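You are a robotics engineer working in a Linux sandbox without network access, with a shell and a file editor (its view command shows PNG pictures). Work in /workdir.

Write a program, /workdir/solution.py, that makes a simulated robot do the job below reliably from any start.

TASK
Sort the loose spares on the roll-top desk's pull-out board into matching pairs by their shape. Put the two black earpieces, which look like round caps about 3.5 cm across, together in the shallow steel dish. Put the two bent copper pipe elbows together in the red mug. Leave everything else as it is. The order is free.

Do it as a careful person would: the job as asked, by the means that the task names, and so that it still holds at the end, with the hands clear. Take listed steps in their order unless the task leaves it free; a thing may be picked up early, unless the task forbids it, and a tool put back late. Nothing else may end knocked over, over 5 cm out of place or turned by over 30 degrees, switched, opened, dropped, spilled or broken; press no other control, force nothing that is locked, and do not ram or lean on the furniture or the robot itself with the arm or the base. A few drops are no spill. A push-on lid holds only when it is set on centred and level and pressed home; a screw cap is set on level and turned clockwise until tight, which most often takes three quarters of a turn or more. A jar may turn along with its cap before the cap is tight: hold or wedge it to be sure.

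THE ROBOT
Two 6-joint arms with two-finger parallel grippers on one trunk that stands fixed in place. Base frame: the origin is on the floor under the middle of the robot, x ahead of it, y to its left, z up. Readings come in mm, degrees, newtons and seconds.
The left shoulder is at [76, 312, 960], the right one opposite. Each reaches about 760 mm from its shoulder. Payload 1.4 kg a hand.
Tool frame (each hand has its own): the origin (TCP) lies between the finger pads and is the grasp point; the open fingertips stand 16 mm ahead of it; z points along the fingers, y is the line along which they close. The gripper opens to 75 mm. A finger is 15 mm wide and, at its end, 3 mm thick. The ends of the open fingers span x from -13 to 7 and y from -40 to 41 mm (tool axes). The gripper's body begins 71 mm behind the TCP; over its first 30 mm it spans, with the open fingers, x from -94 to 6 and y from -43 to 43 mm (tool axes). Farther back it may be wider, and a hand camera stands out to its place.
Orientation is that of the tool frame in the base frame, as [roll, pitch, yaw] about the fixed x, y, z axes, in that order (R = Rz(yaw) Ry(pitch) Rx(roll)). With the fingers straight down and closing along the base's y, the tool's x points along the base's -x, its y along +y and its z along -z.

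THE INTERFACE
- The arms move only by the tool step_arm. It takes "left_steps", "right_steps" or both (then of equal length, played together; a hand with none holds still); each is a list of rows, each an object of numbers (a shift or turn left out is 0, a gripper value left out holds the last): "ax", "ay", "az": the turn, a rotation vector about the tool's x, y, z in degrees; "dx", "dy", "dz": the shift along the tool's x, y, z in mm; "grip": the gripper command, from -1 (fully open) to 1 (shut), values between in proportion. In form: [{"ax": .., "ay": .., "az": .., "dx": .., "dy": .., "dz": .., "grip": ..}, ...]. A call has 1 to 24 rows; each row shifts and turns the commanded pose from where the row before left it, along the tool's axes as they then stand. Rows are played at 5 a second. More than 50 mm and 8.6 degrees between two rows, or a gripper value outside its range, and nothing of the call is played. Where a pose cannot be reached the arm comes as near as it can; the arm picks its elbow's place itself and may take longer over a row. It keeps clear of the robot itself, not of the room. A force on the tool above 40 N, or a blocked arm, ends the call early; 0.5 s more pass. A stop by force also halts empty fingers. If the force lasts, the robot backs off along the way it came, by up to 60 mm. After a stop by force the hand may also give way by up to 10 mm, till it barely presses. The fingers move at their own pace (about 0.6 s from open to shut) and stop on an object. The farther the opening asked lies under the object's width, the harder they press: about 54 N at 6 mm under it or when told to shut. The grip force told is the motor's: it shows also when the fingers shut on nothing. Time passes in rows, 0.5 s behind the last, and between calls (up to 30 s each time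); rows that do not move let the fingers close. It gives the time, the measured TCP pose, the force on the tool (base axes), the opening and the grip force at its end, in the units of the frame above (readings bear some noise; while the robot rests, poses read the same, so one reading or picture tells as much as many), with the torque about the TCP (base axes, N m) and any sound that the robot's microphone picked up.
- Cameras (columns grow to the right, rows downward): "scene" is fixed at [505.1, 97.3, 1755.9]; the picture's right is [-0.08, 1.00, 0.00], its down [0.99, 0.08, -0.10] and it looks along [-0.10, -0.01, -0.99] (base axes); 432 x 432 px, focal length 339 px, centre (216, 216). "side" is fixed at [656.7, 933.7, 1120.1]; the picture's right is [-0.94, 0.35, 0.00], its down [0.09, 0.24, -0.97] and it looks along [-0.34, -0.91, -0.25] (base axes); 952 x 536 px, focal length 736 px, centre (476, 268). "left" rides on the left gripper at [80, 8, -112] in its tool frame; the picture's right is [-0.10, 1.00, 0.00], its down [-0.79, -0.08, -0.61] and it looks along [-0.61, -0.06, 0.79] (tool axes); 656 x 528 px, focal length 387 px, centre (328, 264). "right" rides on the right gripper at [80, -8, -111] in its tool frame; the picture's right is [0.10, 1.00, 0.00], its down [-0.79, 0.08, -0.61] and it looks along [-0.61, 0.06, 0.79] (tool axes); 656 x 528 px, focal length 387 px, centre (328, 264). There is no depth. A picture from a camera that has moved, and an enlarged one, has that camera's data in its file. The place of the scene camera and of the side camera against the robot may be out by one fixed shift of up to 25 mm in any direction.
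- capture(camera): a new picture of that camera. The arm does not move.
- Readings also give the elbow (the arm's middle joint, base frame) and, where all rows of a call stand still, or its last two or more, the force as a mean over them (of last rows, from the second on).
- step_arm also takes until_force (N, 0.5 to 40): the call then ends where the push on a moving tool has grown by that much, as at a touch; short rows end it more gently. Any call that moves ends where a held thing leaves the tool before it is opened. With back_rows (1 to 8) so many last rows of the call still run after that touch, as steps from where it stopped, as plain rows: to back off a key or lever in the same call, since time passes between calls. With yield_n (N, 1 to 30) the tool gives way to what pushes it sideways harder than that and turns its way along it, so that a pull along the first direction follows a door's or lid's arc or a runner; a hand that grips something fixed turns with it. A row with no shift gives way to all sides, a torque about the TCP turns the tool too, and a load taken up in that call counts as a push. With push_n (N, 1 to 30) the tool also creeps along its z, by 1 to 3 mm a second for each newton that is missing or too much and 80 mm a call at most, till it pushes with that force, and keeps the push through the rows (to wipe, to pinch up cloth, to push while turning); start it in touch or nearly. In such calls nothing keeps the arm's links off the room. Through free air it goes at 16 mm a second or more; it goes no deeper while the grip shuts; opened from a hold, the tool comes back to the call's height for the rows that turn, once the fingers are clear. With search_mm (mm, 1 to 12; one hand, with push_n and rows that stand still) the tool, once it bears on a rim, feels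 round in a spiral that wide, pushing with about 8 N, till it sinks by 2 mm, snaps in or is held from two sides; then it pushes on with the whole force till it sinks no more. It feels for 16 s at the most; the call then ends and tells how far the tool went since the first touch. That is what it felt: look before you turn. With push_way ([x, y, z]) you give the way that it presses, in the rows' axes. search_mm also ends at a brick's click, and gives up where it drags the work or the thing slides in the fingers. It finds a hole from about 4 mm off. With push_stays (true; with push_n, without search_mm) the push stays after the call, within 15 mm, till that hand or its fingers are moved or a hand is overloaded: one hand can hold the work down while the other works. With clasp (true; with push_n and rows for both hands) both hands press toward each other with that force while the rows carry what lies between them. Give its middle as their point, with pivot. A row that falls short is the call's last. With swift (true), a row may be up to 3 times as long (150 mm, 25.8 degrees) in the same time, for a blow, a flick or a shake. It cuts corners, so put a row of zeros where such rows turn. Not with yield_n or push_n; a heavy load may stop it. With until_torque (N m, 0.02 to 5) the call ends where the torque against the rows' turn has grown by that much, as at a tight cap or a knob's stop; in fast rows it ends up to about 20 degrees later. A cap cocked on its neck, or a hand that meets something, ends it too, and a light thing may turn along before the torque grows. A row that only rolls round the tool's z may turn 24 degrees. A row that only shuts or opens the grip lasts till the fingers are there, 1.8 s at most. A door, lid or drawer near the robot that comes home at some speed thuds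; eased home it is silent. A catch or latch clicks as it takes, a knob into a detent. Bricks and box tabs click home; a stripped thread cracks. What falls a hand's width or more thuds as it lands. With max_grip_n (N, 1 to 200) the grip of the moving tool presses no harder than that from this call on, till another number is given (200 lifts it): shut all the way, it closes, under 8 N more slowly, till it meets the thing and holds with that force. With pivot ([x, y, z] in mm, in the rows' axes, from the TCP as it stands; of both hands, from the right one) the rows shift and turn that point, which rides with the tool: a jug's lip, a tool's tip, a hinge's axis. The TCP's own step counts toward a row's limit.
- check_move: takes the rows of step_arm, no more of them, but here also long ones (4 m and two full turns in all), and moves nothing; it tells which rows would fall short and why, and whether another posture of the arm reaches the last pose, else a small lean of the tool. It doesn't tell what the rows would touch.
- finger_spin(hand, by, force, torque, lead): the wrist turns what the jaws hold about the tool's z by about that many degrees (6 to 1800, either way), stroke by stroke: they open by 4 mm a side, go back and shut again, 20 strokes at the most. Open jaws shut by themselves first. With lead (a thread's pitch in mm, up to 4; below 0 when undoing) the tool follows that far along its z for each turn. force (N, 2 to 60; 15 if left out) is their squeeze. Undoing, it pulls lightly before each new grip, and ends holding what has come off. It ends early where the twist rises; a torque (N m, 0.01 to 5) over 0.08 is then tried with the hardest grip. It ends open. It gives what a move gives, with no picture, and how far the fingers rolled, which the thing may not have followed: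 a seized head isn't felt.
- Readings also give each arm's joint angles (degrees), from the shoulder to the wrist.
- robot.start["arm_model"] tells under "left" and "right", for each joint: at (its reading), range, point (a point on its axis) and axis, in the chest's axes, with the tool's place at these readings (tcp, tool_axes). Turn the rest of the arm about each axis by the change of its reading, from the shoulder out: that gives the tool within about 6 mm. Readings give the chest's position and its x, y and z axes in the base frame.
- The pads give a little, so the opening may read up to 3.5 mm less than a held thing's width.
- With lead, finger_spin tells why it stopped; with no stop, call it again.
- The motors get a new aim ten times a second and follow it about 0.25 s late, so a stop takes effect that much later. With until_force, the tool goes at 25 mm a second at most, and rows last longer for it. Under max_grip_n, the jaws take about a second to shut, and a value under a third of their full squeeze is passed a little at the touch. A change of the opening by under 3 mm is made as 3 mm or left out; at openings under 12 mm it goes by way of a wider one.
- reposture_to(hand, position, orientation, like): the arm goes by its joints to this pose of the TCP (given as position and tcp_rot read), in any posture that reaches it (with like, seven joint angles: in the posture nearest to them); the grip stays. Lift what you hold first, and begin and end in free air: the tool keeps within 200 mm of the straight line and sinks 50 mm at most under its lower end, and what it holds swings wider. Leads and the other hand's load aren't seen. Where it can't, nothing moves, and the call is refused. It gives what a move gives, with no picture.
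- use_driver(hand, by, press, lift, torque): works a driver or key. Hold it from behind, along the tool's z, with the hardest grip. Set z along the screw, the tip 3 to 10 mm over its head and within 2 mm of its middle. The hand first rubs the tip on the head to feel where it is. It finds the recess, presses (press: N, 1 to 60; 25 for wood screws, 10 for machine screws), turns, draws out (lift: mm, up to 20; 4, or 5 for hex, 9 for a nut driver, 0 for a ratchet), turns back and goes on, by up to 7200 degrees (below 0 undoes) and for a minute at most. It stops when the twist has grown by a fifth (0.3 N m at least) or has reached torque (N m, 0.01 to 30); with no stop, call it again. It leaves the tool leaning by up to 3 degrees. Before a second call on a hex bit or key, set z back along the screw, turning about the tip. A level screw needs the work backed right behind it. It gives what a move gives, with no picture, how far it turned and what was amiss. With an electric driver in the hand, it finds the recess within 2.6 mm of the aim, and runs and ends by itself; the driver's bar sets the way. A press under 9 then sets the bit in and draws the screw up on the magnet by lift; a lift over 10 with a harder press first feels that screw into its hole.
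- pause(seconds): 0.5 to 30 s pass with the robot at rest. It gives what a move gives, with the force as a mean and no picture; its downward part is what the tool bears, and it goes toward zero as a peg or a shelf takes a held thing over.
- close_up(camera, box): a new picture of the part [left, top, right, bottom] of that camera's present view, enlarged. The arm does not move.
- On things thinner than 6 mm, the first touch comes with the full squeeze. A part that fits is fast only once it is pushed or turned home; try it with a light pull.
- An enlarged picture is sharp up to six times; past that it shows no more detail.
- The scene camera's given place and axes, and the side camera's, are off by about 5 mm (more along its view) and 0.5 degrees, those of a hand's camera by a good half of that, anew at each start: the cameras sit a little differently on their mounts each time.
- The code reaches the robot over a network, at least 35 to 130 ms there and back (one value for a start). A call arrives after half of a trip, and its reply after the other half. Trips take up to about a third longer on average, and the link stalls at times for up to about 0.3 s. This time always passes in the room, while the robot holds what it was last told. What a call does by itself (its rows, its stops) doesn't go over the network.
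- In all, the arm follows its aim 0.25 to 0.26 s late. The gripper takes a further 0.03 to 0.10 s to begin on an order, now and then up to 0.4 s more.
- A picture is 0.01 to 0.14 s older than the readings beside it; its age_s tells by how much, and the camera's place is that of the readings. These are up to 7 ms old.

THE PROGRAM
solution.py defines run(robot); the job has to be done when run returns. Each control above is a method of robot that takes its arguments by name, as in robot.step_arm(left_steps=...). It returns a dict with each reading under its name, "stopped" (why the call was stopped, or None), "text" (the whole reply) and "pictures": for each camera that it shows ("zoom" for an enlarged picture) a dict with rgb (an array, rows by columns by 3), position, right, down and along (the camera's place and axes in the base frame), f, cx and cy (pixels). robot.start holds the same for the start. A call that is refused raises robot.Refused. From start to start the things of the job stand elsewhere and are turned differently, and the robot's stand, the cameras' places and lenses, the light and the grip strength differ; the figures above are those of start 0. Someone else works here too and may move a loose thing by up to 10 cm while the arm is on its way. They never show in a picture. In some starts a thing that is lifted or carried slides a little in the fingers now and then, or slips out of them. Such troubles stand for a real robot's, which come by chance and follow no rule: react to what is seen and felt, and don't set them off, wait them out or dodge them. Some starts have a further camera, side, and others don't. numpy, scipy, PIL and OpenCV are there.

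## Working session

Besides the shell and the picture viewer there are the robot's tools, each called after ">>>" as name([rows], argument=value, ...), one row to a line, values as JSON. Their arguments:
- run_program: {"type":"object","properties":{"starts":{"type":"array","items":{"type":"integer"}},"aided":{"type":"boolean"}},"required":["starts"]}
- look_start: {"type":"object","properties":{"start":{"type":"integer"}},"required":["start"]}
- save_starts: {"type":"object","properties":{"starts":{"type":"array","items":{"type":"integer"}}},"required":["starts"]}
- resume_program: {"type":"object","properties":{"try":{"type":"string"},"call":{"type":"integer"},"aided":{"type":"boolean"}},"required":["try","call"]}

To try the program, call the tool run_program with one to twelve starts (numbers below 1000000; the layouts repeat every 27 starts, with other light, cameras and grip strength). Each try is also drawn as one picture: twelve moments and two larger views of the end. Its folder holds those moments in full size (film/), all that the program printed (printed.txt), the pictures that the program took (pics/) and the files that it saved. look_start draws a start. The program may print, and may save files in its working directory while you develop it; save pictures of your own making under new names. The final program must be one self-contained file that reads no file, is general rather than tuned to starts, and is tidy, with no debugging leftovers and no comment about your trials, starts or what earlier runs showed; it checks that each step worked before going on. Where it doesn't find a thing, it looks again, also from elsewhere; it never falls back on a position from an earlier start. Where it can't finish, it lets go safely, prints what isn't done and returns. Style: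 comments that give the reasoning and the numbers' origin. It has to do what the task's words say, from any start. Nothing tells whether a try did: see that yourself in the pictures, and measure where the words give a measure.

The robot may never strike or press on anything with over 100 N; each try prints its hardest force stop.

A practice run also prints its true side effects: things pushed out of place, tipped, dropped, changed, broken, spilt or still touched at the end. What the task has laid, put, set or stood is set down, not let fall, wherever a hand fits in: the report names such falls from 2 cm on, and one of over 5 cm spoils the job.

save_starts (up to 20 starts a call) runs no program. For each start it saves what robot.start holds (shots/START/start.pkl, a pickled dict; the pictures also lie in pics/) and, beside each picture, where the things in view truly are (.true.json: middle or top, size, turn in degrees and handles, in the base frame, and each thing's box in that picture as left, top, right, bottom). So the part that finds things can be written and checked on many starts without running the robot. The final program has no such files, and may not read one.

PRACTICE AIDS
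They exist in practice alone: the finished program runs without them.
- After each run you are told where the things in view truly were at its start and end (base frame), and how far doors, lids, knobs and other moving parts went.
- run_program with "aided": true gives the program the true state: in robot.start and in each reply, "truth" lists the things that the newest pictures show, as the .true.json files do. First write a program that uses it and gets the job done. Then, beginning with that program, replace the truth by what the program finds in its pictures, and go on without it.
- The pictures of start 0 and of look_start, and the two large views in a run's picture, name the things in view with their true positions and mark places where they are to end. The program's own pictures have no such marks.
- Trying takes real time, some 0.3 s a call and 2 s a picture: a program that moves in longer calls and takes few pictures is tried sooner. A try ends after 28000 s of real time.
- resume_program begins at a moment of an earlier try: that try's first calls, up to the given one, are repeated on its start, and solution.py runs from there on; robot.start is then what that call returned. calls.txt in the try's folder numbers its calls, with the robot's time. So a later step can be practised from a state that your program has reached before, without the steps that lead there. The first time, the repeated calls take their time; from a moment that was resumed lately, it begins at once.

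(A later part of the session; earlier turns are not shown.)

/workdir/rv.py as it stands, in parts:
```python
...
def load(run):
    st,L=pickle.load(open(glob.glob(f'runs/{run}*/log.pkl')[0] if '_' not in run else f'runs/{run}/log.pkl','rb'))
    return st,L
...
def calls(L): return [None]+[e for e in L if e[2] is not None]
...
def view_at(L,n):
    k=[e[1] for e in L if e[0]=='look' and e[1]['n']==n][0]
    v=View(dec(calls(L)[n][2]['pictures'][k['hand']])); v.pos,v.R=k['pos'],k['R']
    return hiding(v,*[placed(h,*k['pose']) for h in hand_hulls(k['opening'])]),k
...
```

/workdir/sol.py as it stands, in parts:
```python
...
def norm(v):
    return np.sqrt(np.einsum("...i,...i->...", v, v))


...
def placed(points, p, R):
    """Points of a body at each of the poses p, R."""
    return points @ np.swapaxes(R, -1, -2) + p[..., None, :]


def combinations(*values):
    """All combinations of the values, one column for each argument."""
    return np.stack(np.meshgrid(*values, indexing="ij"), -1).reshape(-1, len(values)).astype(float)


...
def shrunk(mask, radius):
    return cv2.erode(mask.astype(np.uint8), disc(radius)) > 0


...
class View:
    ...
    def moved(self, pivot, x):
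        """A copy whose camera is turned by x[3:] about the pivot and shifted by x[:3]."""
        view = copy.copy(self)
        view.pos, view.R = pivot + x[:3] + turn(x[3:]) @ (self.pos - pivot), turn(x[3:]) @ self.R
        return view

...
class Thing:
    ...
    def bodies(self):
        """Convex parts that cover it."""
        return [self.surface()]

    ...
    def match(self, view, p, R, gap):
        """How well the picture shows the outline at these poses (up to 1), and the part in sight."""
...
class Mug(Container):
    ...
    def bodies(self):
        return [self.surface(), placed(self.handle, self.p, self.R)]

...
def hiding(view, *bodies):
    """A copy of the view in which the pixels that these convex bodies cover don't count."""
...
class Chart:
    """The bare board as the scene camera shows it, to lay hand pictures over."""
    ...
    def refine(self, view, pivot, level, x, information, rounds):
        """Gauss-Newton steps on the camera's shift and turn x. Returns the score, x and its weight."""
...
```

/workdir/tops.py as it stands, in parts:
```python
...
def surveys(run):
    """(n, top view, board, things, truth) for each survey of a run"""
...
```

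View /workdir/v/a.png

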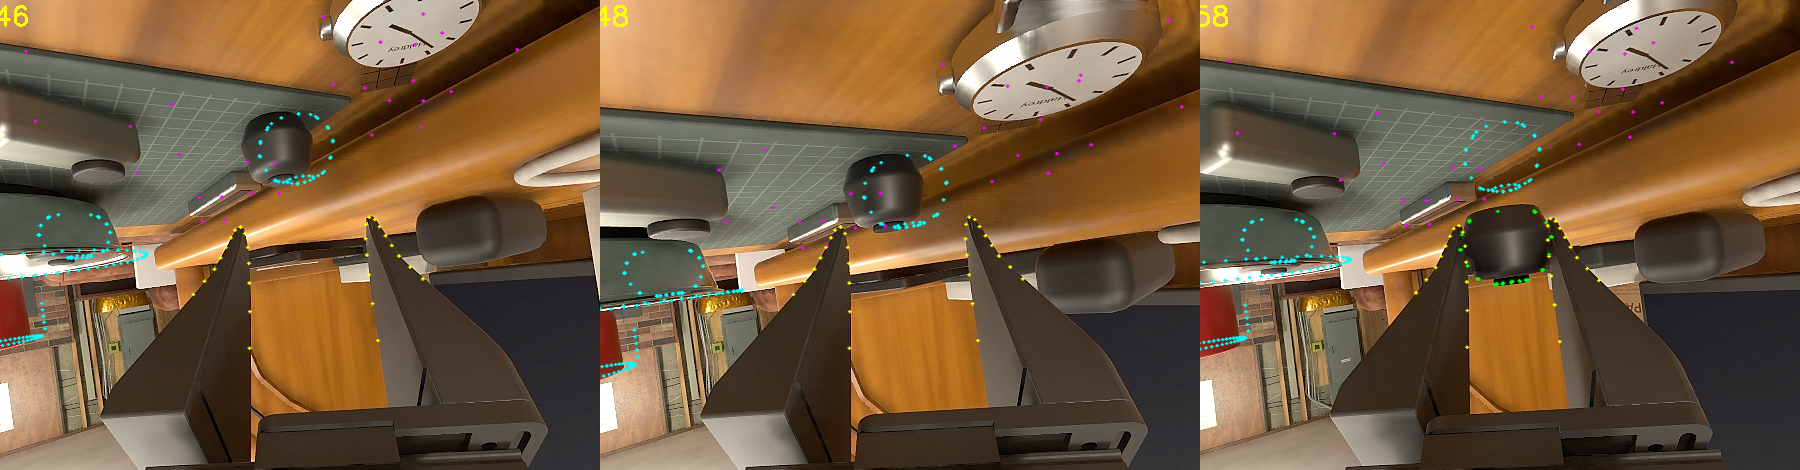

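```bash
cd /workdir && cut -c1-200 runs/013_start15/notes.txt | sed -n '/^\[88\]\|^\[9[0-9]\]/,$p' | grep -v load; grep -h "check earpiece\|check copper" runs/013*/notes.txt | awk '{s=($3=="earpiece")?$4:$5; if (s<0.7) print}' | head -20
```

```text
[90] new copper 554
[90] survey steel d [531.  39. 806.] 0.97 red mug [ 500. -107.  857.] 0.96 earpiec [641. 135. 776.] 0.87 earpiec [652. 177. 776.] 0.87 4 copper 1326 2
[90] grasp earpiece left 0.55 6.99 [  0.2  -0.1  -2.3   2.4 -28.6  -0.1   8.9   0.5  22. ]
[93]   reg 0.41 [-1.2 -6.7 -5.2  0.5  0.7 -0.1] sd [1.9 2.  1.9 0.3 0.3 0.3]
[93] check steel dish 0.78 [ 4.5 -3.   1.2] 0.00
[93] check earpiece 0.45 [ 3.8 -1.3  1.3] -2.80
[93] OVER the earpiece is not where it was
[101] survey steel d [531.  39. 806.] 0.97 red mug [ 500. -107.  857.] 0.96 earpiec [653. 177. 776.] 0.87 earpiec [641. 134. 776.] 0.86 4 copper 1331 2
[101] grasp earpiece left 0.52 7.13 [  0.3  -0.4  -3.    1.9 -29.2  -1.3   6.7   0.3  21.5]
[104]   reg 0.58 [-3.9  6.1  3.3 -0.4 -0.1  0. ] sd [1.1 1.2 1.3 0.3 0.3 0.2]
[104] check steel dish 0.93 [0.3 2.9 0. ] 0.00
[104] check earpiece 0.81 [-1.  -0.3  1. ] 0.80
[105] mid 2.29
[106]   reg 0.53 [-3.6  2.7  0.8 -0.3  0.1 -0.1] sd [1.1 1.1 1.2 0.2 0.3 0.2]
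[106] check earpiece 0.89 [0.3 1.2 0.5] -0.80
[107] miss 0.80 [-0.5 -0.2 -1. ]
[108] width 34.40 35
[111]   reg 0.50 [-3.4  1.2 -1.8  0.   0.2 -0. ] sd [1.1 1.3 1.2 0.2 0.3 0.2]
[111] release 0.00 [38.4 -0.2 -0.  24.9 12.7  0.5]
[113]   reg 0.27 [ 0.3 -2.3  1.6 -0.2 -0.3 -0. ] sd [1.2 1.3 1.2 0.3 0.3 0.2]
[113] check steel dish 0.74 [-6.3 -0.9 -4.2] 0.00
[114] mid 1.33
[115]   reg 0.22 [-0.2 -2.1  0.8 -0.1 -0.1  0. ] sd [1.6 1.6 1.5 0.3 0.3 0.3]
[115] check steel dish 0.77 [-5.1 -0.3 -3.5] 0.00
[121] miss 4.49 [ 1.7 -1.7  3.7]
[132] survey steel d [531.  39. 806.] 0.97 red mug [ 500. -108.  857.] 0.96 earpiec [566.  44. 790.] 0.98 earpiec [653. 177. 776.] 0.87 4 copper 1334 2
[132] grasp earpiece left 3.42 6.61 [  0.   -0.7  16.7   0.2 -51.9  -3.7   8.2   0.2  17.7]
[135]   reg 0.47 [-0.7 -3.   3.8 -0.1 -0.3 -0.1] sd [2.1 1.8 2.  0.3 0.3 0.3]
[135] check earpiece 0.38 [-6.3 -3.4 -2. ] 1.60
[135] OVER the earpiece is not where it was
[143] survey steel d [531.  39. 806.] 0.97 red mug [ 500. -108.  857.] 0.96 earpiec [566.  44. 790.] 0.96 earpiec [652. 177. 776.] 0.88 4 copper 1333 2
[143] grasp earpiece left 4.45 6.26 [  0.   -0.1  13.2   4.  -51.7  -1.7   8.9   0.7  12.6]
[146]   reg 0.37 [ 0.1 -0.7  0.3  0.2 -0.1  0.1] sd [1.3 1.3 1.3 0.2 0.3 0.3]
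[146] check earpiece 0.39 [-2.3 -0.2 -1. ] -2.40
[147] mid 1.89
[148]   reg 0.21 [-0.9 -0.1  1.5  0.1 -0.1 -0. ] sd [1.3 1.4 1.3 0.2 0.3 0.3]
[148] check earpiece 0.30 [-3.8 -0.8 -0.7] 0.00
[154] miss 7.20 [-6.8  1.1  0.4]
[155] width 32.60 35
[158]   reg 0.36 [ 4.2  3.   2.3 -0.1 -0.3 -0.1] sd [1.6 1.7 1.6 0.3 0.3 0.3]
[158] release 0.00 [  8.8  -0.1  -0.2 -11.3 -25.6   0.2]
[160]   reg 0.00 [-0.3 -0.1  0.7 -0.   0.   0. ] sd [1.4 1.6 1.3 0.2 0.3 0.3]
[160] check steel dish 0.84 [-6.3 -1.4  2.2] 0.00
[161] mid 2.23
[162]   reg 0.00 [-0.3 -0.2  0.8  0.   0.   0. ] sd [1.7 1.8 1.6 0.3 0.3 0.3]
[162] check steel dish 0.80 [-6.6 -1.   2.9] 0.00
[163] miss 1.32 [-1.2 -0.2  0.4]
[174] survey steel d [531.  39. 806.] 0.97 red mug [ 500. -108.  857.] 0.96 earpiec [566.  44. 790.] 0.97 earpiec [520.  13. 790.] 0.88 4 copper 1331 2
[174] REPORT []
[174] END wall 872 cpu 107
[17] check copper elbow 0.69 [-0.3 -0.3  0. ] 0.00
[19] check copper elbow 0.67 [ 0.6 -0.1 -0.1] -0.80
[51] check copper elbow -0.00 [-0.5  0.5  0. ] -2.00
[93] check earpiece 0.45 [ 3.8 -1.3  1.3] -2.80
[135] check earpiece 0.38 [-6.3 -3.4 -2. ] 1.60
[146] check earpiece 0.39 [-2.3 -0.2 -1. ] -2.40
[148] check earpiece 0.30 [-3.8 -0.8 -0.7] 0.00
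[45] check copper elbow 0.58 [-1.2 -0.1 -0.4] -6.00
```

```bash
cd /workdir && python3 rv.py 013_start15 93 104 106 111 113 135; cat > inn.py <<'E'
import re,glob,numpy as np,sys
np.set_printoptions(precision=1,suppress=True,linewidth=200)
R=[]
for d in sorted(glob.glob(f'runs/{sys.argv[1]}_*')):
    prev='';
    for l in open(d+'/notes.txt'):
        m=re.match(r'\[(\d+)\]\s+reg (\S+) \[(.*?)\] sd \[(.*?)\]',l)
        if m:
            x=np.array(m[3].split(),float);sd=np.array(m[4].split(),float)
            if sd[0]<8 and int(m[1])<200: R.append((prev,float(m[2]),np.linalg.norm(x[:3]),np.linalg.norm(sd[:3]),np.linalg.norm(x[3:]),np.linalg.norm(sd[3:]),d[5:]+':'+m[1]))
            prev='reg'
        elif l.split()[1:2] and l.split()[1] in('grasp','mid','width','release'): prev=l.split()[1]
for k in('reg','grasp','mid','width','release'):
    A=np.array([r[1:6] for r in R if r[0]==k]);ok=A[:,0]>0.28
    print(k,len(A),'ok',ok.sum(),'score',np.percentile(A[ok,0]*100,[5,25,50]),'shift',np.percentile(A[ok,1],[50,75,90,97,100]),'sd',np.median(A[ok,2]).round(1),'turn',np.percentile(A[ok,3],[50,90,100]),np.median(A[ok,4]).round(2))
print([(r[0],r[1],round(r[2],1),r[6]) for r in R if r[1]>.28 and r[2]>5.5])
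E
python3 inn.py '01[123]'
```

```text
reg 151 ok 148 score [56.7 63.  68. ] shift [1.6 2.8 4.1 5.8 8.3] sd 2.2 turn [0.2 0.7 2.4] 0.47
grasp 119 ok 113 score [45. 55. 60.] shift [1.9 2.7 4.  5.7 8.6] sd 2.6 turn [0.2 0.7 1.5] 0.52
mid 208 ok 163 score [33.2 51.  58. ] shift [0.6 0.8 1.1 1.8 4.6] sd 2.0 turn [0.1 0.2 0.4] 0.41
width 101 ok 99 score [43.9 52.  58. ] shift [1.  1.3 1.7 3.3 5.7] sd 2.1 turn [0.1 0.2 0.3] 0.41
release 105 ok 66 score [34.2 43.  55.5] shift [1.7 2.9 3.8 5.3 5.9] sd 2.4 turn [0.3 0.6 0.9] 0.47
[('grasp', 0.64, np.float64(7.0), '012_start1:46'), ('grasp', 0.53, np.float64(5.7), '012_start24:18'), ('reg', 0.73, np.float64(7.0), '013_start13:70'), ('reg', 0.67, np.float64(6.2), '013_start13:79'), ('release', 0.66, np.float64(5.9), '013_start14:30'), ('reg', 0.65, np.float64(6.1), '013_start15:15'), ('grasp', 0.41, np.float64(8.6), '013_start15:93'), ('grasp', 0.58, np.float64(8.0), '013_start15:104'), ('width', 0.36, np.float64(5.7), '013_start15:158'), ('reg', 0.7, np.float64(8.3), '013_start16:47'), ('grasp', 0.67, np.float64(5.7), '013_start16:50'), ('reg', 0.66, np.float64(7.1), '013_start19:46')]
```

View /workdir/v/a.png

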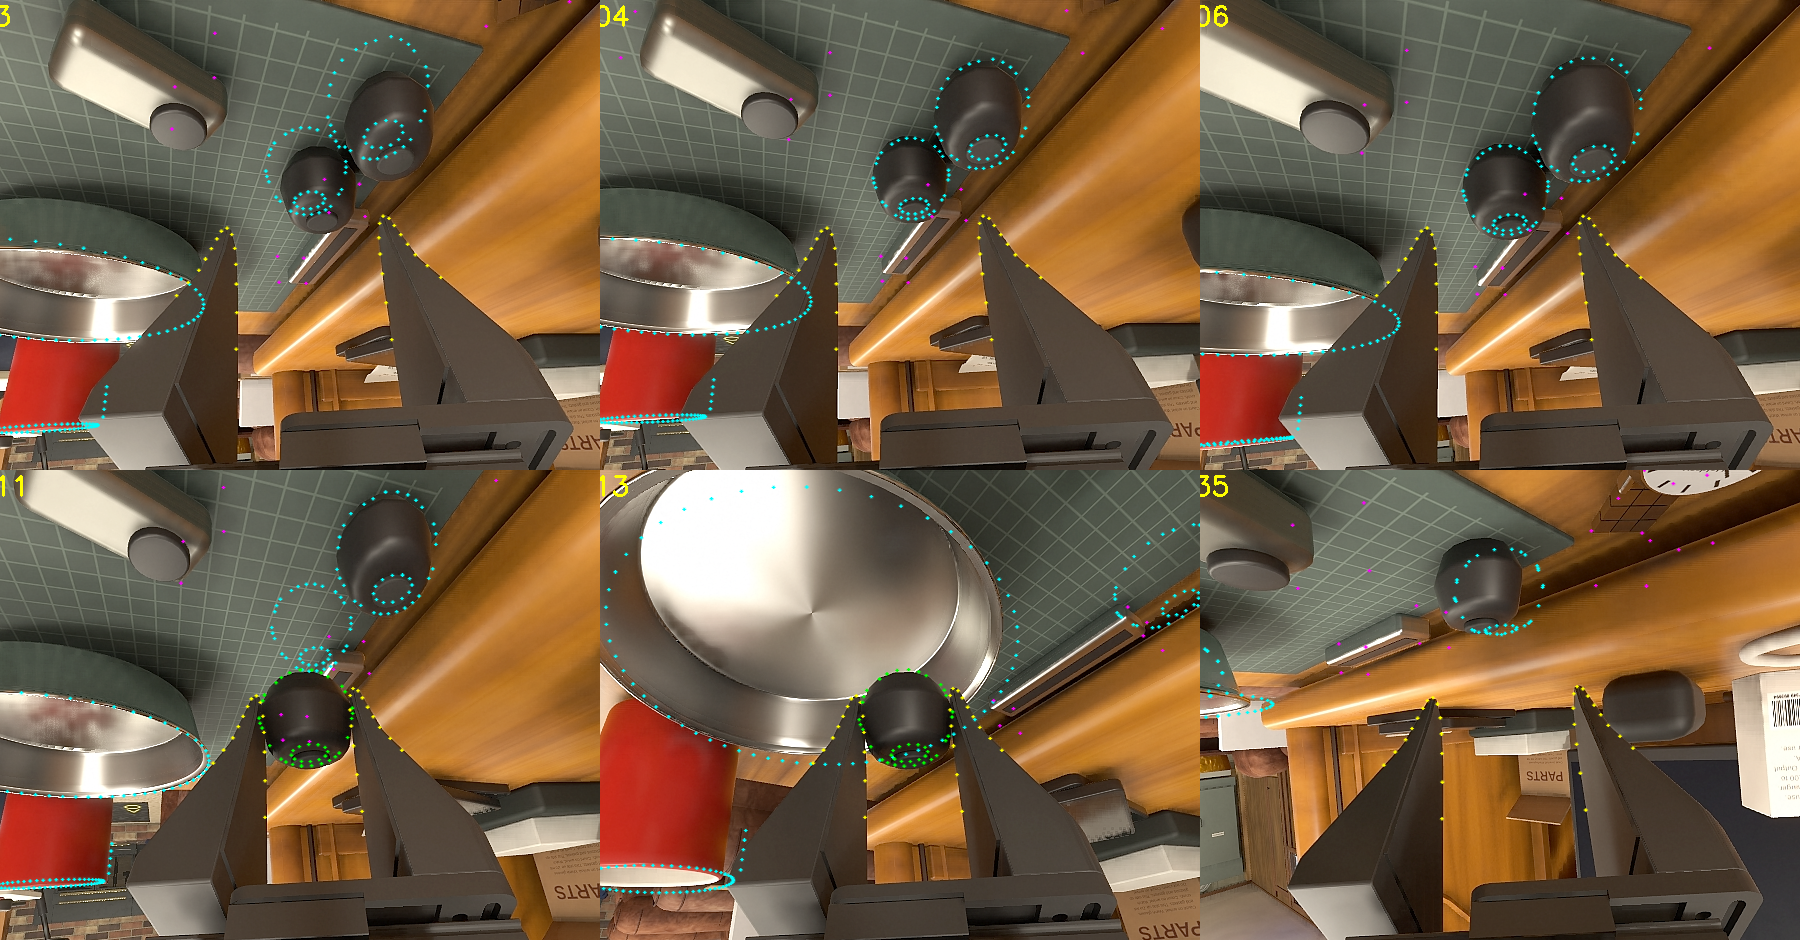

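```bash
cd /workdir && cat > al.py <<'E'
"""score of the logged lock against the neighbouring grid locks"""
from ft import *
from tops import surveys
from multiprocessing import Pool
import time
def marks(T,v):
    s=0
    for t in T:
        if not isinstance(t,Clutter):
            a,seen=t.match(v,t.p[None],t.R[None],2.5);s+=a[0]*min(seen[0]/0.4,1)*0+a[0]*max(seen[0],.4)
    return s
def one(run):
    st,L=load(run);C=calls(L);R=[];S={n:(tp,b,T) for n,tp,b,T,tr in surveys(run)};ch={}
    info=np.linalg.inv(np.diag([3,3,3,.5,.5,.5])**2)
    for e in L:
        if e[0]=='look' and e[1]['n']<165 and e[1]['pose'][0][2]<S[min(S)][1].z+135:
            n=e[1]['n'];v,k=view_at(L,n);m=max(x for x in S if x<=n);tp,b,T=S[m];p,Rr=k['pose']
            if C[n-1][0]!='step_arm' or len(list(C[n-1][1].values())[0])<11: continue
            if k['load']: v=hiding(v,placed(placed((Elbow if 'elbow' in k['load'][0] else Earpiece).points,*k['load'][1:]),p,Rr))
            v.free=shrunk(v.free>0.5,20 if k['load'] else 8).astype(np.float32)
            if m not in ch: ch={m:Chart(b,tp,[x for t in T for x in t.bodies()])}
            c=ch[m];out=[];t0=time.time()
            for d in combinations((0,-10,10),(0,-10,10),(0,)):
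                v2=v.moved(p,np.r_[b.R@d,0,0,0]);s,x,H=c.refine(v2,p,2,np.zeros(6),info,8)
                out.append((s,marks(T,v2.moved(p,x)),*(x[:3]+b.R@d)))
            R.append((run+':%d'%n,bool(k['load']),np.array(out),time.time()-t0))
    return R
if __name__=='__main__':
    with Pool(2) as P: R=sum(P.map(one,[r[5:] for r in sorted(glob.glob('runs/013_*'))],1),[])
    pickle.dump(R,open('/tmp/al.pkl','wb'))
    for nm,ld,o,t in R:
        if o[0,0]<0: continue
        far=norm(o[:,2:]-o[0,2:])>4
        if far.any(): print(nm,'L' if ld else ' ','own %.2f/%.2f'%tuple(o[0,:2]),'best other %.2f/%.2f'%tuple(o[far][np.argmax(o[far,0]),:2]),o[far][np.argmax(o[far,0]),2:].round(),'max marks %.2f'%o[far,1].max(),'%.1fs'%t)
E
time python3 al.py | awk '{split($(NF>11?3:3),a,"/"); print}' | sort -k3 | cut -c1-110 > /tmp/al.txt; python3 - <<'E'
import pickle,numpy as np
R=pickle.load(open('/tmp/al.pkl','rb'));rows=[]
for nm,ld,o,t in R:
    far=np.linalg.norm(o[:,2:]-o[0,2:],axis=1)>4
    if o[0,0]>0.2 and far.any():
        j=np.argmax(o[far,0]);rows.append((o[0,0]-o[far][j,0],nm,ld,o[0,:2].round(2),o[far][j].round(2),o[far,1].max().round(2),round(t,1)))
print(len(rows))
for r in sorted(rows,key=lambda r:r[0])[:22]: print('%.2f'%r[0],*r[1:])
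print(np.percentile([r[0] for r in rows],[25,50,75]))
E
```

```text
54
-0.19 013_start15:93 False [0.42 1.24] [ 0.6   2.45 -9.15  8.7  -1.29] 2.45 1.0
-0.17 013_start15:146 False [0.36 1.24] [ 0.54  2.06  9.82 -0.3  -0.33] 2.06 0.7
-0.11 013_start15:113 True [0.28 1.02] [ 0.39  1.26  9.68 -2.25  1.97] 1.26 1.9
-0.06 013_start15:135 False [0.47 0.67] [ 0.53  1.26  9.75 -0.14  0.11] 1.26 0.5
-0.02 013_start17:101 True [0.28 1.14] [ 0.3   0.81 -0.76 10.4   0.17] 0.87 1.7
-0.02 013_start14:130 True [0.38 1.66] [ 0.4   1.48  0.72 10.23  0.07] 1.48 1.0
-0.01 013_start12:87 True [0.49 0.63] [ 0.5   0.36 -0.1  10.   -0.13] 0.38 1.2
0.01 013_start17:128 True [0.33 1.47] [0.32 1.51 0.59 9.45 0.05] 1.51 0.9
0.01 013_start11:114 True [0.38 1.41] [ 0.37  1.32 -0.36 10.13  0.15] 1.32 0.4
0.02 013_start14:83 False [0.51 2.34] [ 0.49  2.   -0.6   9.69  0.12] 2.0 0.5
0.04 013_start11:88 True [0.49 0.79] [ 0.45  0.32  0.31 -9.86  0.15] 0.49 1.5
0.06 013_start21:77 False [0.6  2.22] [ 0.55  1.56 -0.24  9.96 -0.09] 1.56 1.4
0.06 013_start11:78 False [0.57 2.05] [ 0.51  1.35 -0.26 10.1   0.07] 1.35 0.8
0.06 013_start13:19 False [0.47 1.19] [ 0.4   0.18 -0.14 10.15 -0.76] 0.41 1.6
0.07 013_start17:87 False [0.55 2.48] [ 0.48  1.69 -0.48  9.82  0.33] 1.75 0.8
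0.07 013_start16:80 False [0.57 2.47] [ 0.49  1.67 -0.41  9.99  0.05] 1.67 0.6
0.08 013_start15:104 False [0.59 2.52] [ 0.5   1.75 -1.06 11.58  1.02] 1.75 0.9
0.09 013_start18:86 True [0.55 0.6 ] [ 0.46  0.33 -0.23 10.12 -0.06] 0.4 1.4
0.09 013_start14:114 False [0.55 1.66] [ 0.46  0.93 -9.97 -0.96 -0.14] 1.17 0.5
0.09 013_start23:101 False [0.61 1.19] [  0.52   0.66 -10.54   0.58   0.49] 0.84 0.5
0.10 013_start11:105 False [0.56 1.21] [  0.46   0.71 -10.17  -0.53   0.25] 0.87 0.5
0.10 013_start19:85 False [0.59 2.36] [ 0.49  1.7  -0.35  9.99 -0.03] 1.7 0.8
[0.06625494 0.10802633 0.21446176]
real	1m15.395s
user	2m13.824s
sys	0m6.469s
```

```bash
cd /workdir && ls && wc -l src/*.py && cat mk.sh && cat build.py && cat dev.py
```

```text
al.py
build.py
ck.py
cm.py
dev.py
em.py
ev.py
ev2.py
explib.py
fitE.py
ft.py
ft2.py
ft3.py
ft4.py
ft5.py
ft6.py
ft7.py
ft8.py
ft9.py
inn.py
kin.py
lag.py
mg.py
mk.sh
mkset.py
mont.py
nl.py
ns.py
pics
plan0.py
reg0.py
reg1.py
reg2.py
reg3.py
runs
rv.py
shots
sol.py
solution.py
src
start0
sub.py
t1.py
t2.py
t3.py
t4.py
tab.py
tools.py
tops.py
v
vis0.py
way.py
  116 src/a_head.py
  115 src/b_arm.py
  113 src/c_view.py
   79 src/d_board.py
  412 src/e_things.py
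   98 src/g_chart.py
  289 src/h_plan.py
  262 src/i_control.py
  287 src/j_job.py
 1771 total
cd /workdir && python3 build.py && cat sol.py dev.py > solution.py && python3 -c "import solution"
import glob,sys
src=''.join(open(f).read() for f in sorted(glob.glob('/workdir/src/*.py')))
open('/workdir/sol.py','w').write(src.rstrip()+'\n')


# ---- development wrapper
import pickle,time,traceback
np.set_printoptions(precision=1,suppress=True,linewidth=200)
_LOG=[];_N=[0];_T0=time.time();_F=[None]
def note(*a):
    if _F[0] is None: _F[0]=open('notes.txt','w')
    print('[%d]'%_N[0],*[('%.2f'%x if isinstance(x,float) else x) for x in a],file=_F[0],flush=True)
class _Robot:
    def __init__(s,r): s.r=r; s.start=r.start; s.Refused=r.Refused
    def __getattr__(s,n):
        def f(**kw):
            _N[0]+=1
            r=getattr(s.r,n)(**kw)
            keep={k:v for k,v in r.items() if k!='pictures'}
            keep['pictures']={k:{**v,'rgb':cv2.imencode('.png',v['rgb'])[1]} for k,v in r.get('pictures',{}).items()}
            _LOG.append((n,kw,keep))
            if r.get('stopped'): note('STOPPED',r['stopped'],'|',r['text'][:300])
            return r
        return f
_reg=Chart.register
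def _register(s,view,pivot,cov):
    r=_reg(s,view,pivot,cov); note('  reg',r[0],r[1],'sd',np.sqrt(np.diag(cov))); return r
Chart.register=_register
_look=Arm.look
def _look2(s,chart):
    v=_look(s,chart); _LOG.append(('look',dict(n=_N[0],hand=s.hand,pos=v.pos,R=v.R,pose=s.pose(),opening=s.opening,load=s.load and (s.load.name,s.load.p,s.load.R)),None)); return v
Arm.look=_look2
_nud=Arm.nudge
def _nud2(s,p,R,w):
    a=s.error(p,R);c=s.command;q=s.q;_nud(s,p,R,w); _LOG.append(('nudge',dict(n=_N[0],hand=s.hand,before=a,after=s.error(p,R),dc=s.command-c,dq=s.q-q,slack=s.slack(),q=s.q),None))
Arm.nudge=_nud2
_fol=Arm.follow
def _fol2(s,path,pace):
    try: _fol(s,path,pace)
    finally: _LOG.append(('follow',dict(n=_N[0],hand=s.hand,goal=path[-1],q=s.q,command=s.command,err=s.pose()[0]-s.pose(path[-1])[0]),None))
Arm.follow=_fol2
_run=run
def run(robot):
    try: _run(_Robot(robot))
    except Exception: note('CRASH',traceback.format_exc()[-900:])
    finally:
        note('END wall %.0f cpu %.0f'%(time.time()-_T0,time.process_time()))
        pickle.dump((robot.start,_LOG),open('log.pkl','wb'))
_sur=Job.survey
def _sur2(s,*a,**k):
    r=_sur(s,*a,**k); _LOG.append(('scene',dict(n=_N[0],things=[(type(t).__name__,dict(vars(t))) for t in s.scene.things()],board=dict(vars(s.board))),None)); return r
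Job.survey=_sur2
```

```bash
cd /workdir && cat src/a_head.py src/b_arm.py src/c_view.py
```

```text
"""Sorts the spares on the pull-out board: earpieces into the dish, elbows into the mug.

How it works
  * The scene camera's close-ups are joined into one picture from above. It gives the
    places of all things, and serves as a map of the board's grain and the mat's grid.
  * The joint readings miss the hand's true pose by degrees, so each hand picture is laid
    over that map. This tells where the hand really is, and the readings are corrected.
  * With its fingers straight down an arm reaches only the front of the board. Every grasp
    and release is therefore chosen among many leaning poses, by reach and by clearance
    between a point model of the hand and a model of the desk and the things on it.
  * The thing is looked at again just before it is taken, and so is its container before
    it is let go. After each thing the board is surveyed anew, and what is left is done next.

Units are mm, degrees and newtons, in the base frame as the scene camera gives it.
"""
import copy
from itertools import islice
from types import SimpleNamespace

import cv2
import numpy as np
from scipy.spatial.transform import Rotation


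class Interrupted(Exception):
    """A step did not go as planned and has to be begun anew."""


# ---------------------------------------------------------------- small geometry

UP = np.array([0.0, 0.0, 1.0])


def rot(axis, degrees):
    """Rotation matrices about axis 0, 1 or 2, for any array of angles."""
    angle = np.radians(np.asarray(degrees, float))
    i, j = (axis + 1) % 3, (axis + 2) % 3
    R = np.zeros(angle.shape + (3, 3))
    R[..., axis, axis] = 1
    R[..., i, i] = R[..., j, j] = np.cos(angle)
    R[..., j, i] = np.sin(angle)
    R[..., i, j] = -np.sin(angle)
    return R


def turn(vector):
    """Rotation matrices from rotation vectors in degrees."""
    return Rotation.from_rotvec(vector, degrees=True).as_matrix()


def turn_of(R):
    return Rotation.from_matrix(R).as_rotvec(degrees=True)


def norm(v):
    return np.sqrt(np.einsum("...i,...i->...", v, v))


def unit(v):
    return v / (norm(v)[..., None] + 1e-9)


def apply(R, v):
    """R times v, for stacks of either."""
    return np.einsum("...ij,...j->...i", R, v)


def placed(points, p, R):
    """Points of a body at each of the poses p, R."""
    return points @ np.swapaxes(R, -1, -2) + p[..., None, :]


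def combinations(*values):
    """All combinations of the values, one column for each argument."""
    return np.stack(np.meshgrid(*values, indexing="ij"), -1).reshape(-1, len(values)).astype(float)


def ring(rx, ry, z, count=24):
    angle = np.arange(count) * 2 * np.pi / count
    return np.column_stack([rx * np.cos(angle), ry * np.sin(angle), np.full(count, z)])


def climb(score, x, steps, rounds=4):
    """Pattern search: the nearby x of highest score, with the steps halved each round."""
    x, steps = np.array(x, float), np.array(steps, float)
    moves = combinations(*[(0, -1, 1)] * len(x))
    for _ in range(rounds):
        for _ in range(12):
            scores = score(x + moves * steps)
            best = int(np.argmax(scores))
            x = x + moves[best] * steps
            if best == 0:
                break
        steps = steps / 2
    return x, float(scores[best])


def search(cost, low, high):
    """The x of least cost in a box: random samples, then ever closer ones around the best."""
    random = np.random.default_rng(0)
    low, high = np.array(low, float), np.array(high, float)
    x = random.uniform(low, high, (24000, len(low)))
    costs = cost(x)
    for spread in (0.12, 0.08, 0.06, 0.04, 0.025, 0.015):
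        best = np.argsort(costs)[:24]
        new = x[random.choice(best, 700)] + spread * (high - low) * random.normal(size=(700, len(low)))
        new = np.clip(new, low, high)
        x, costs = np.concatenate([x[best], new]), np.concatenate([costs[best], cost(new)])
    return x[np.argmin(costs)], float(costs.min())


def short_of(value, wanted, scale):
    """The cost of a value under the wanted one: 1 for a shortfall of scale, and growing by the square."""
    return (np.maximum(wanted - value, 0) / scale) ** 2


# ---------------------------------------------------------------- arm and hand
# Link sizes and joint ranges are those of robot.start["arm_model"], without its idle third
# joint: base, shoulder, elbow, wrist pitch, wrist yaw, roll. The two arms mirror each other.

SIDE = {"left": 1, "right": -1}
JOINT_LOW = np.array([-148, -88, 20, -88, 2, -118.0])   # the elbow is straight at 13.8
JOINT_HIGH = np.array([173, 118, 175, 88, 178, 118.0])
SHOULDER_OUT, UPPER_ARM, FOREARM, WRIST = 20.0, 264.0, np.array([-60.0, 0, 245]), 73.8
WRIST_TO_TCP = np.array([44.0, 0, 166.5])
FINGERS_DOWN = np.diag([-1.0, 1, -1])
FULL_OPENING = 75.0


def arm_base(hand):
    return np.array([60.0, 300 * SIDE[hand], 960])


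def forward(hand, q):
    """The tool's pose at the joint angles q."""
    side = SIDE[hand]
    base = rot(2, -side * q[..., 0])
    upper = base @ rot(1, q[..., 1])
    fore = upper @ rot(1, q[..., 2])
    wrist = fore @ rot(1, q[..., 3])
    R = wrist @ rot(1, -180) @ rot(0, side * (q[..., 4] - 90)) @ rot(2, side * q[..., 5]) @ FINGERS_DOWN
    p = (arm_base(hand) + SHOULDER_OUT * base[..., 0] + UPPER_ARM * upper[..., 2] + fore @ FOREARM
         + WRIST * wrist[..., 2] + R @ WRIST_TO_TCP)
    return p, R


def inverse(hand, p, R):
    """The joint angles of a pose; NaN where the arm is too short."""
    side = SIDE[hand]
    wrist = p - R @ WRIST_TO_TCP - arm_base(hand)
    heading = np.degrees(np.arctan2(wrist[..., 1], wrist[..., 0]))
    M = rot(2, -heading) @ R @ FINGERS_DOWN
    pitch = np.arctan2(M[..., 0, 2], M[..., 2, 2]) + np.pi
    yaw = np.arcsin(np.clip(-M[..., 1, 2], -1, 1))
    roll = np.arctan2(M[..., 1, 0], M[..., 1, 1])
    out = norm(wrist[..., :2]) - SHOULDER_OUT - WRIST * np.sin(pitch)
    up = wrist[..., 2] - WRIST * np.cos(pitch)
    length = norm(FOREARM)
    cosine = (out ** 2 + up ** 2 - UPPER_ARM ** 2 - length ** 2) / (2 * UPPER_ARM * length)
    bend = np.arccos(np.where(np.abs(cosine) <= 1, cosine, np.nan))
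    shoulder = np.arctan2(out, up) - np.arctan2(length * np.sin(bend), UPPER_ARM + length * np.cos(bend))
    elbow = bend + np.arctan2(-FOREARM[0], FOREARM[2])
    angles = np.degrees([shoulder, elbow, pitch - shoulder - elbow, np.pi / 2 + side * yaw, side * roll])
    return np.stack([-side * heading, *angles], -1)


def joint_margin(q):
    """Degrees to the nearest joint limit; far below zero for a pose out of reach."""
    return np.nan_to_num(np.minimum(q - JOINT_LOW, JOINT_HIGH - q).min(-1), nan=-99)


# A finger is a wedge, measured in pictures from the side: its edge toward the camera is
# straight, at x = 7. Rows: z in the tool frame, x of the slanting edge, thickness.
FINGER = np.array([(-70, -95, 22), (-56, -95, 22), (-47, -95, 19), (-41, -75, 17), (-34, -57, 14),
                   (-24, -44, 11.4), (-12, -33, 6.8), (8, -13, 3.3), (16, -4, 1.6)])
FINGER_FRONT, FINGER_TIP = 7.0, 16.0
BODY = combinations((-94, 7), (-43, 43), (-101, -66))


def finger_points(spacing):
    """Points on the skin of the finger on the +y side, with its pad at y = 0."""
    points = []
    z = FINGER_TIP
    while z > FINGER[0, 0]:
        back, thickness = (np.interp(z, FINGER[:, 0], FINGER[:, i]) for i in (1, 2))
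        step = spacing * (1 + (FINGER_TIP - z) / 50)  # finest at the tips, where room is tightest
        xs = np.linspace(back, FINGER_FRONT, int((FINGER_FRONT - back) / (1.5 * step)) + 2)
        points += [(x, thickness, z) for x in xs] + [(x, 0, z) for x in xs[[0, -1]]]
        z -= step
    points = np.array(points)
    points[:, 0] = np.minimum(points[:, 0], 4 + 0.7 * (FINGER_TIP - points[:, 2]))  # the corner is rounded
    return points


def pad_margin(point):
    """How far a point of the tool frame lies inside the outline of the pads."""
    x, _, z = np.moveaxis(point, -1, 0)
    return np.minimum(np.minimum(FINGER_FRONT - x, FINGER_TIP - z), (x - z + 21) / np.sqrt(2))


def body_points(hand, spacing):
    """Points on the gripper's body, its motor, the wrist, and the camera on its rod."""
    box = combinations(*[np.linspace(low, high, int((high - low) / spacing) + 2)
                         for low, high in zip(BODY[0], BODY[-1])])
    shell = box[np.any((box == BODY[0]) | (box == BODY[-1]), 1)]
    motor = [ring(36, 36, z, 8) + (-44, 0, 0) for z in (-120, -160, -200)]
    camera = np.array([83, 8 * SIDE[hand], -115])
    rod = [np.array([-10, 0, -125]) * (1 - t) + camera * t + (0, y, 7) for t in (0.3, 0.5, 0.7) for y in (-6, 6)]
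    return np.concatenate([shell, *motor, rod, camera + combinations(*[(-12, 12)] * 3) @ rot(1, 37.7)])


class HandShape:
    def __init__(self, hand, spacing):
        self.finger, self.body = finger_points(spacing), body_points(hand, 4 * spacing)

    def fingers(self, opening):
        """The points of both fingers, for one opening or for an array of them."""
        one = self.finger + np.multiply.outer(opening, [(0, 0.5, 0)])
        return np.concatenate([one, one * (1, -1, 1)], -2)


def hand_hulls(opening):
    """Convex parts, in the tool frame, that together cover what the hand camera sees of the hand."""
    hulls = [BODY]
    for side in (1, -1):
        for levels in (FINGER[:7], FINGER[6:]):
            hulls.append(np.array([(x, side * (opening / 2 + y), z) for z, back, thickness in levels
                                   for x in (back, FINGER_FRONT) for y in (0, thickness)]))
    return hulls


# ---------------------------------------------------------------- pictures

def blur(image, sigma):
    return cv2.GaussianBlur(np.asarray(image, np.float32), (0, 0), sigma)


def disc(radius):
    return cv2.getStructuringElement(cv2.MORPH_ELLIPSE, (2 * int(radius) + 1,) * 2)


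def grown(mask, radius):
    return cv2.dilate(mask.astype(np.uint8), disc(radius)) > 0


def shrunk(mask, radius):
    return cv2.erode(mask.astype(np.uint8), disc(radius)) > 0


def ramp(value, low, high):
    return np.clip((value - low) / (high - low), 0, 1)


def fill_hull(mask, pixels, value):
    hull = cv2.convexHull(np.clip(pixels.reshape(-1, 2), -8000, 8000).round().astype(np.int32))
    cv2.fillConvexPoly(mask, hull, value)


def plane_grid(centre, half_x, half_y, step):
    """Points of a level plane, rows along x and columns along y."""
    x, y = np.meshgrid(np.arange(-half_x, half_x, step), np.arange(-half_y, half_y, step), indexing="ij")
    return np.dstack([x, y, 0 * x]) + centre


class View:
    """A picture with its camera.

    Colours are judged by "red" = log(R / G), which shading leaves alone. Against grey things
    the mat lies about 0.16 lower, the wood 0.3 higher, copper 0.6 and the mug 0.7 or more.
    "yellow" = log(G / B) tells copper from the mug's glaze, "grey" is the log of the
    brightness, and "free" marks the pixels that show the room and not the hand.
    """

    def __init__(self, picture):
        self.rgb = picture["rgb"]
        self.pos = np.array(picture["position"], float)
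        axes = np.column_stack([picture["right"], picture["down"], picture["along"]])
        self.R = Rotation.from_matrix(axes).as_matrix()
        self.f = picture["f"]
        self.centre = np.array([picture["cx"], picture["cy"]]) - 0.5
        self.size = np.array(self.rgb.shape[1::-1])
        # The 6 counts that are added keep the grain of dark pixels from blowing up in the log.
        smooth = blur(self.rgb, 0.7) + 6
        self.red = np.log(smooth[..., 0] / smooth[..., 1])
        self.yellow = np.log(smooth[..., 1] / smooth[..., 2])
        self.grey = np.log(smooth.mean(2))
        self.free = np.ones(self.red.shape, np.float32)

    def glaze(self):
        """1 where the picture shows the mug's red, which has less yellow in it than wood or copper."""
        return ramp(self.red - self.yellow, 0.35, 0.6)

    def moved(self, pivot, x):
        """A copy whose camera is turned by x[3:] about the pivot and shifted by x[:3]."""
        view = copy.copy(self)
        view.pos, view.R = pivot + x[:3] + turn(x[3:]) @ (self.pos - pivot), turn(x[3:]) @ self.R
        return view

    def project(self, points):
        local = (points - self.pos) @ self.R
        return self.centre + self.f * local[..., :2] / np.maximum(local[..., 2:], 1)

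    def rays(self, pixels):
        xy = (pixels - self.centre) / self.f
        return np.concatenate([xy, np.ones_like(xy[..., :1])], -1) @ self.R.T

    def on_plane(self, pixels, z):
        rays = self.rays(pixels)
        return self.pos + rays * (z - self.pos[2]) / rays[..., 2:]

    def sample(self, points, *images):
        """The images' values where the points (a 2-d array of them) show; 0 outside."""
        pixels = self.project(points).astype(np.float32)
        return [cv2.remap(image, pixels, None, cv2.INTER_LINEAR) for image in images]


def close_up(robot, view, point, half):
    """An enlarged scene picture that shows half mm to each side of the point."""
    middle = view.project(point)
    reach = half * view.f / norm(point - view.pos)
    low = np.clip(middle - reach, 0, view.size - 2 * reach - 1)
    box = [int(v) for v in (*low, *(low + 2 * reach))]
    return View(robot.close_up(camera="scene", box=box)["pictures"]["zoom"])


def joined(views, centre, step=0.6):
    """One picture straight down from the place that the views share, step mm to the pixel."""
    points = plane_grid(centre, 210, 300, step)
    colour = np.zeros(points.shape, np.float32)
    total = np.zeros(points.shape[:2], np.float32)
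    for view in views:
        pixels = view.project(points)
        # Seams are blended over 30 px, and an enlarged picture outweighs the whole one.
        weight = np.clip(np.minimum(pixels, view.size - 1 - pixels).min(-1), 0, 30) * (view.f / 1000) ** 4
        colour += view.sample(points, view.rgb)[0] * weight[..., None]
        total += weight
    pos = views[0].pos
    cy, cx = (pos - points[0, 0])[:2] / step + 0.5
    top = View(dict(rgb=colour / (total[..., None] + 1e-9), position=pos, right=(0, 1, 0), down=(1, 0, 0),
                    along=(0, 0, -1), f=(pos[2] - centre[2]) / step, cx=cx, cy=cy))
    top.free = shrunk(total > 0, 3).astype(np.float32)
    return top
```

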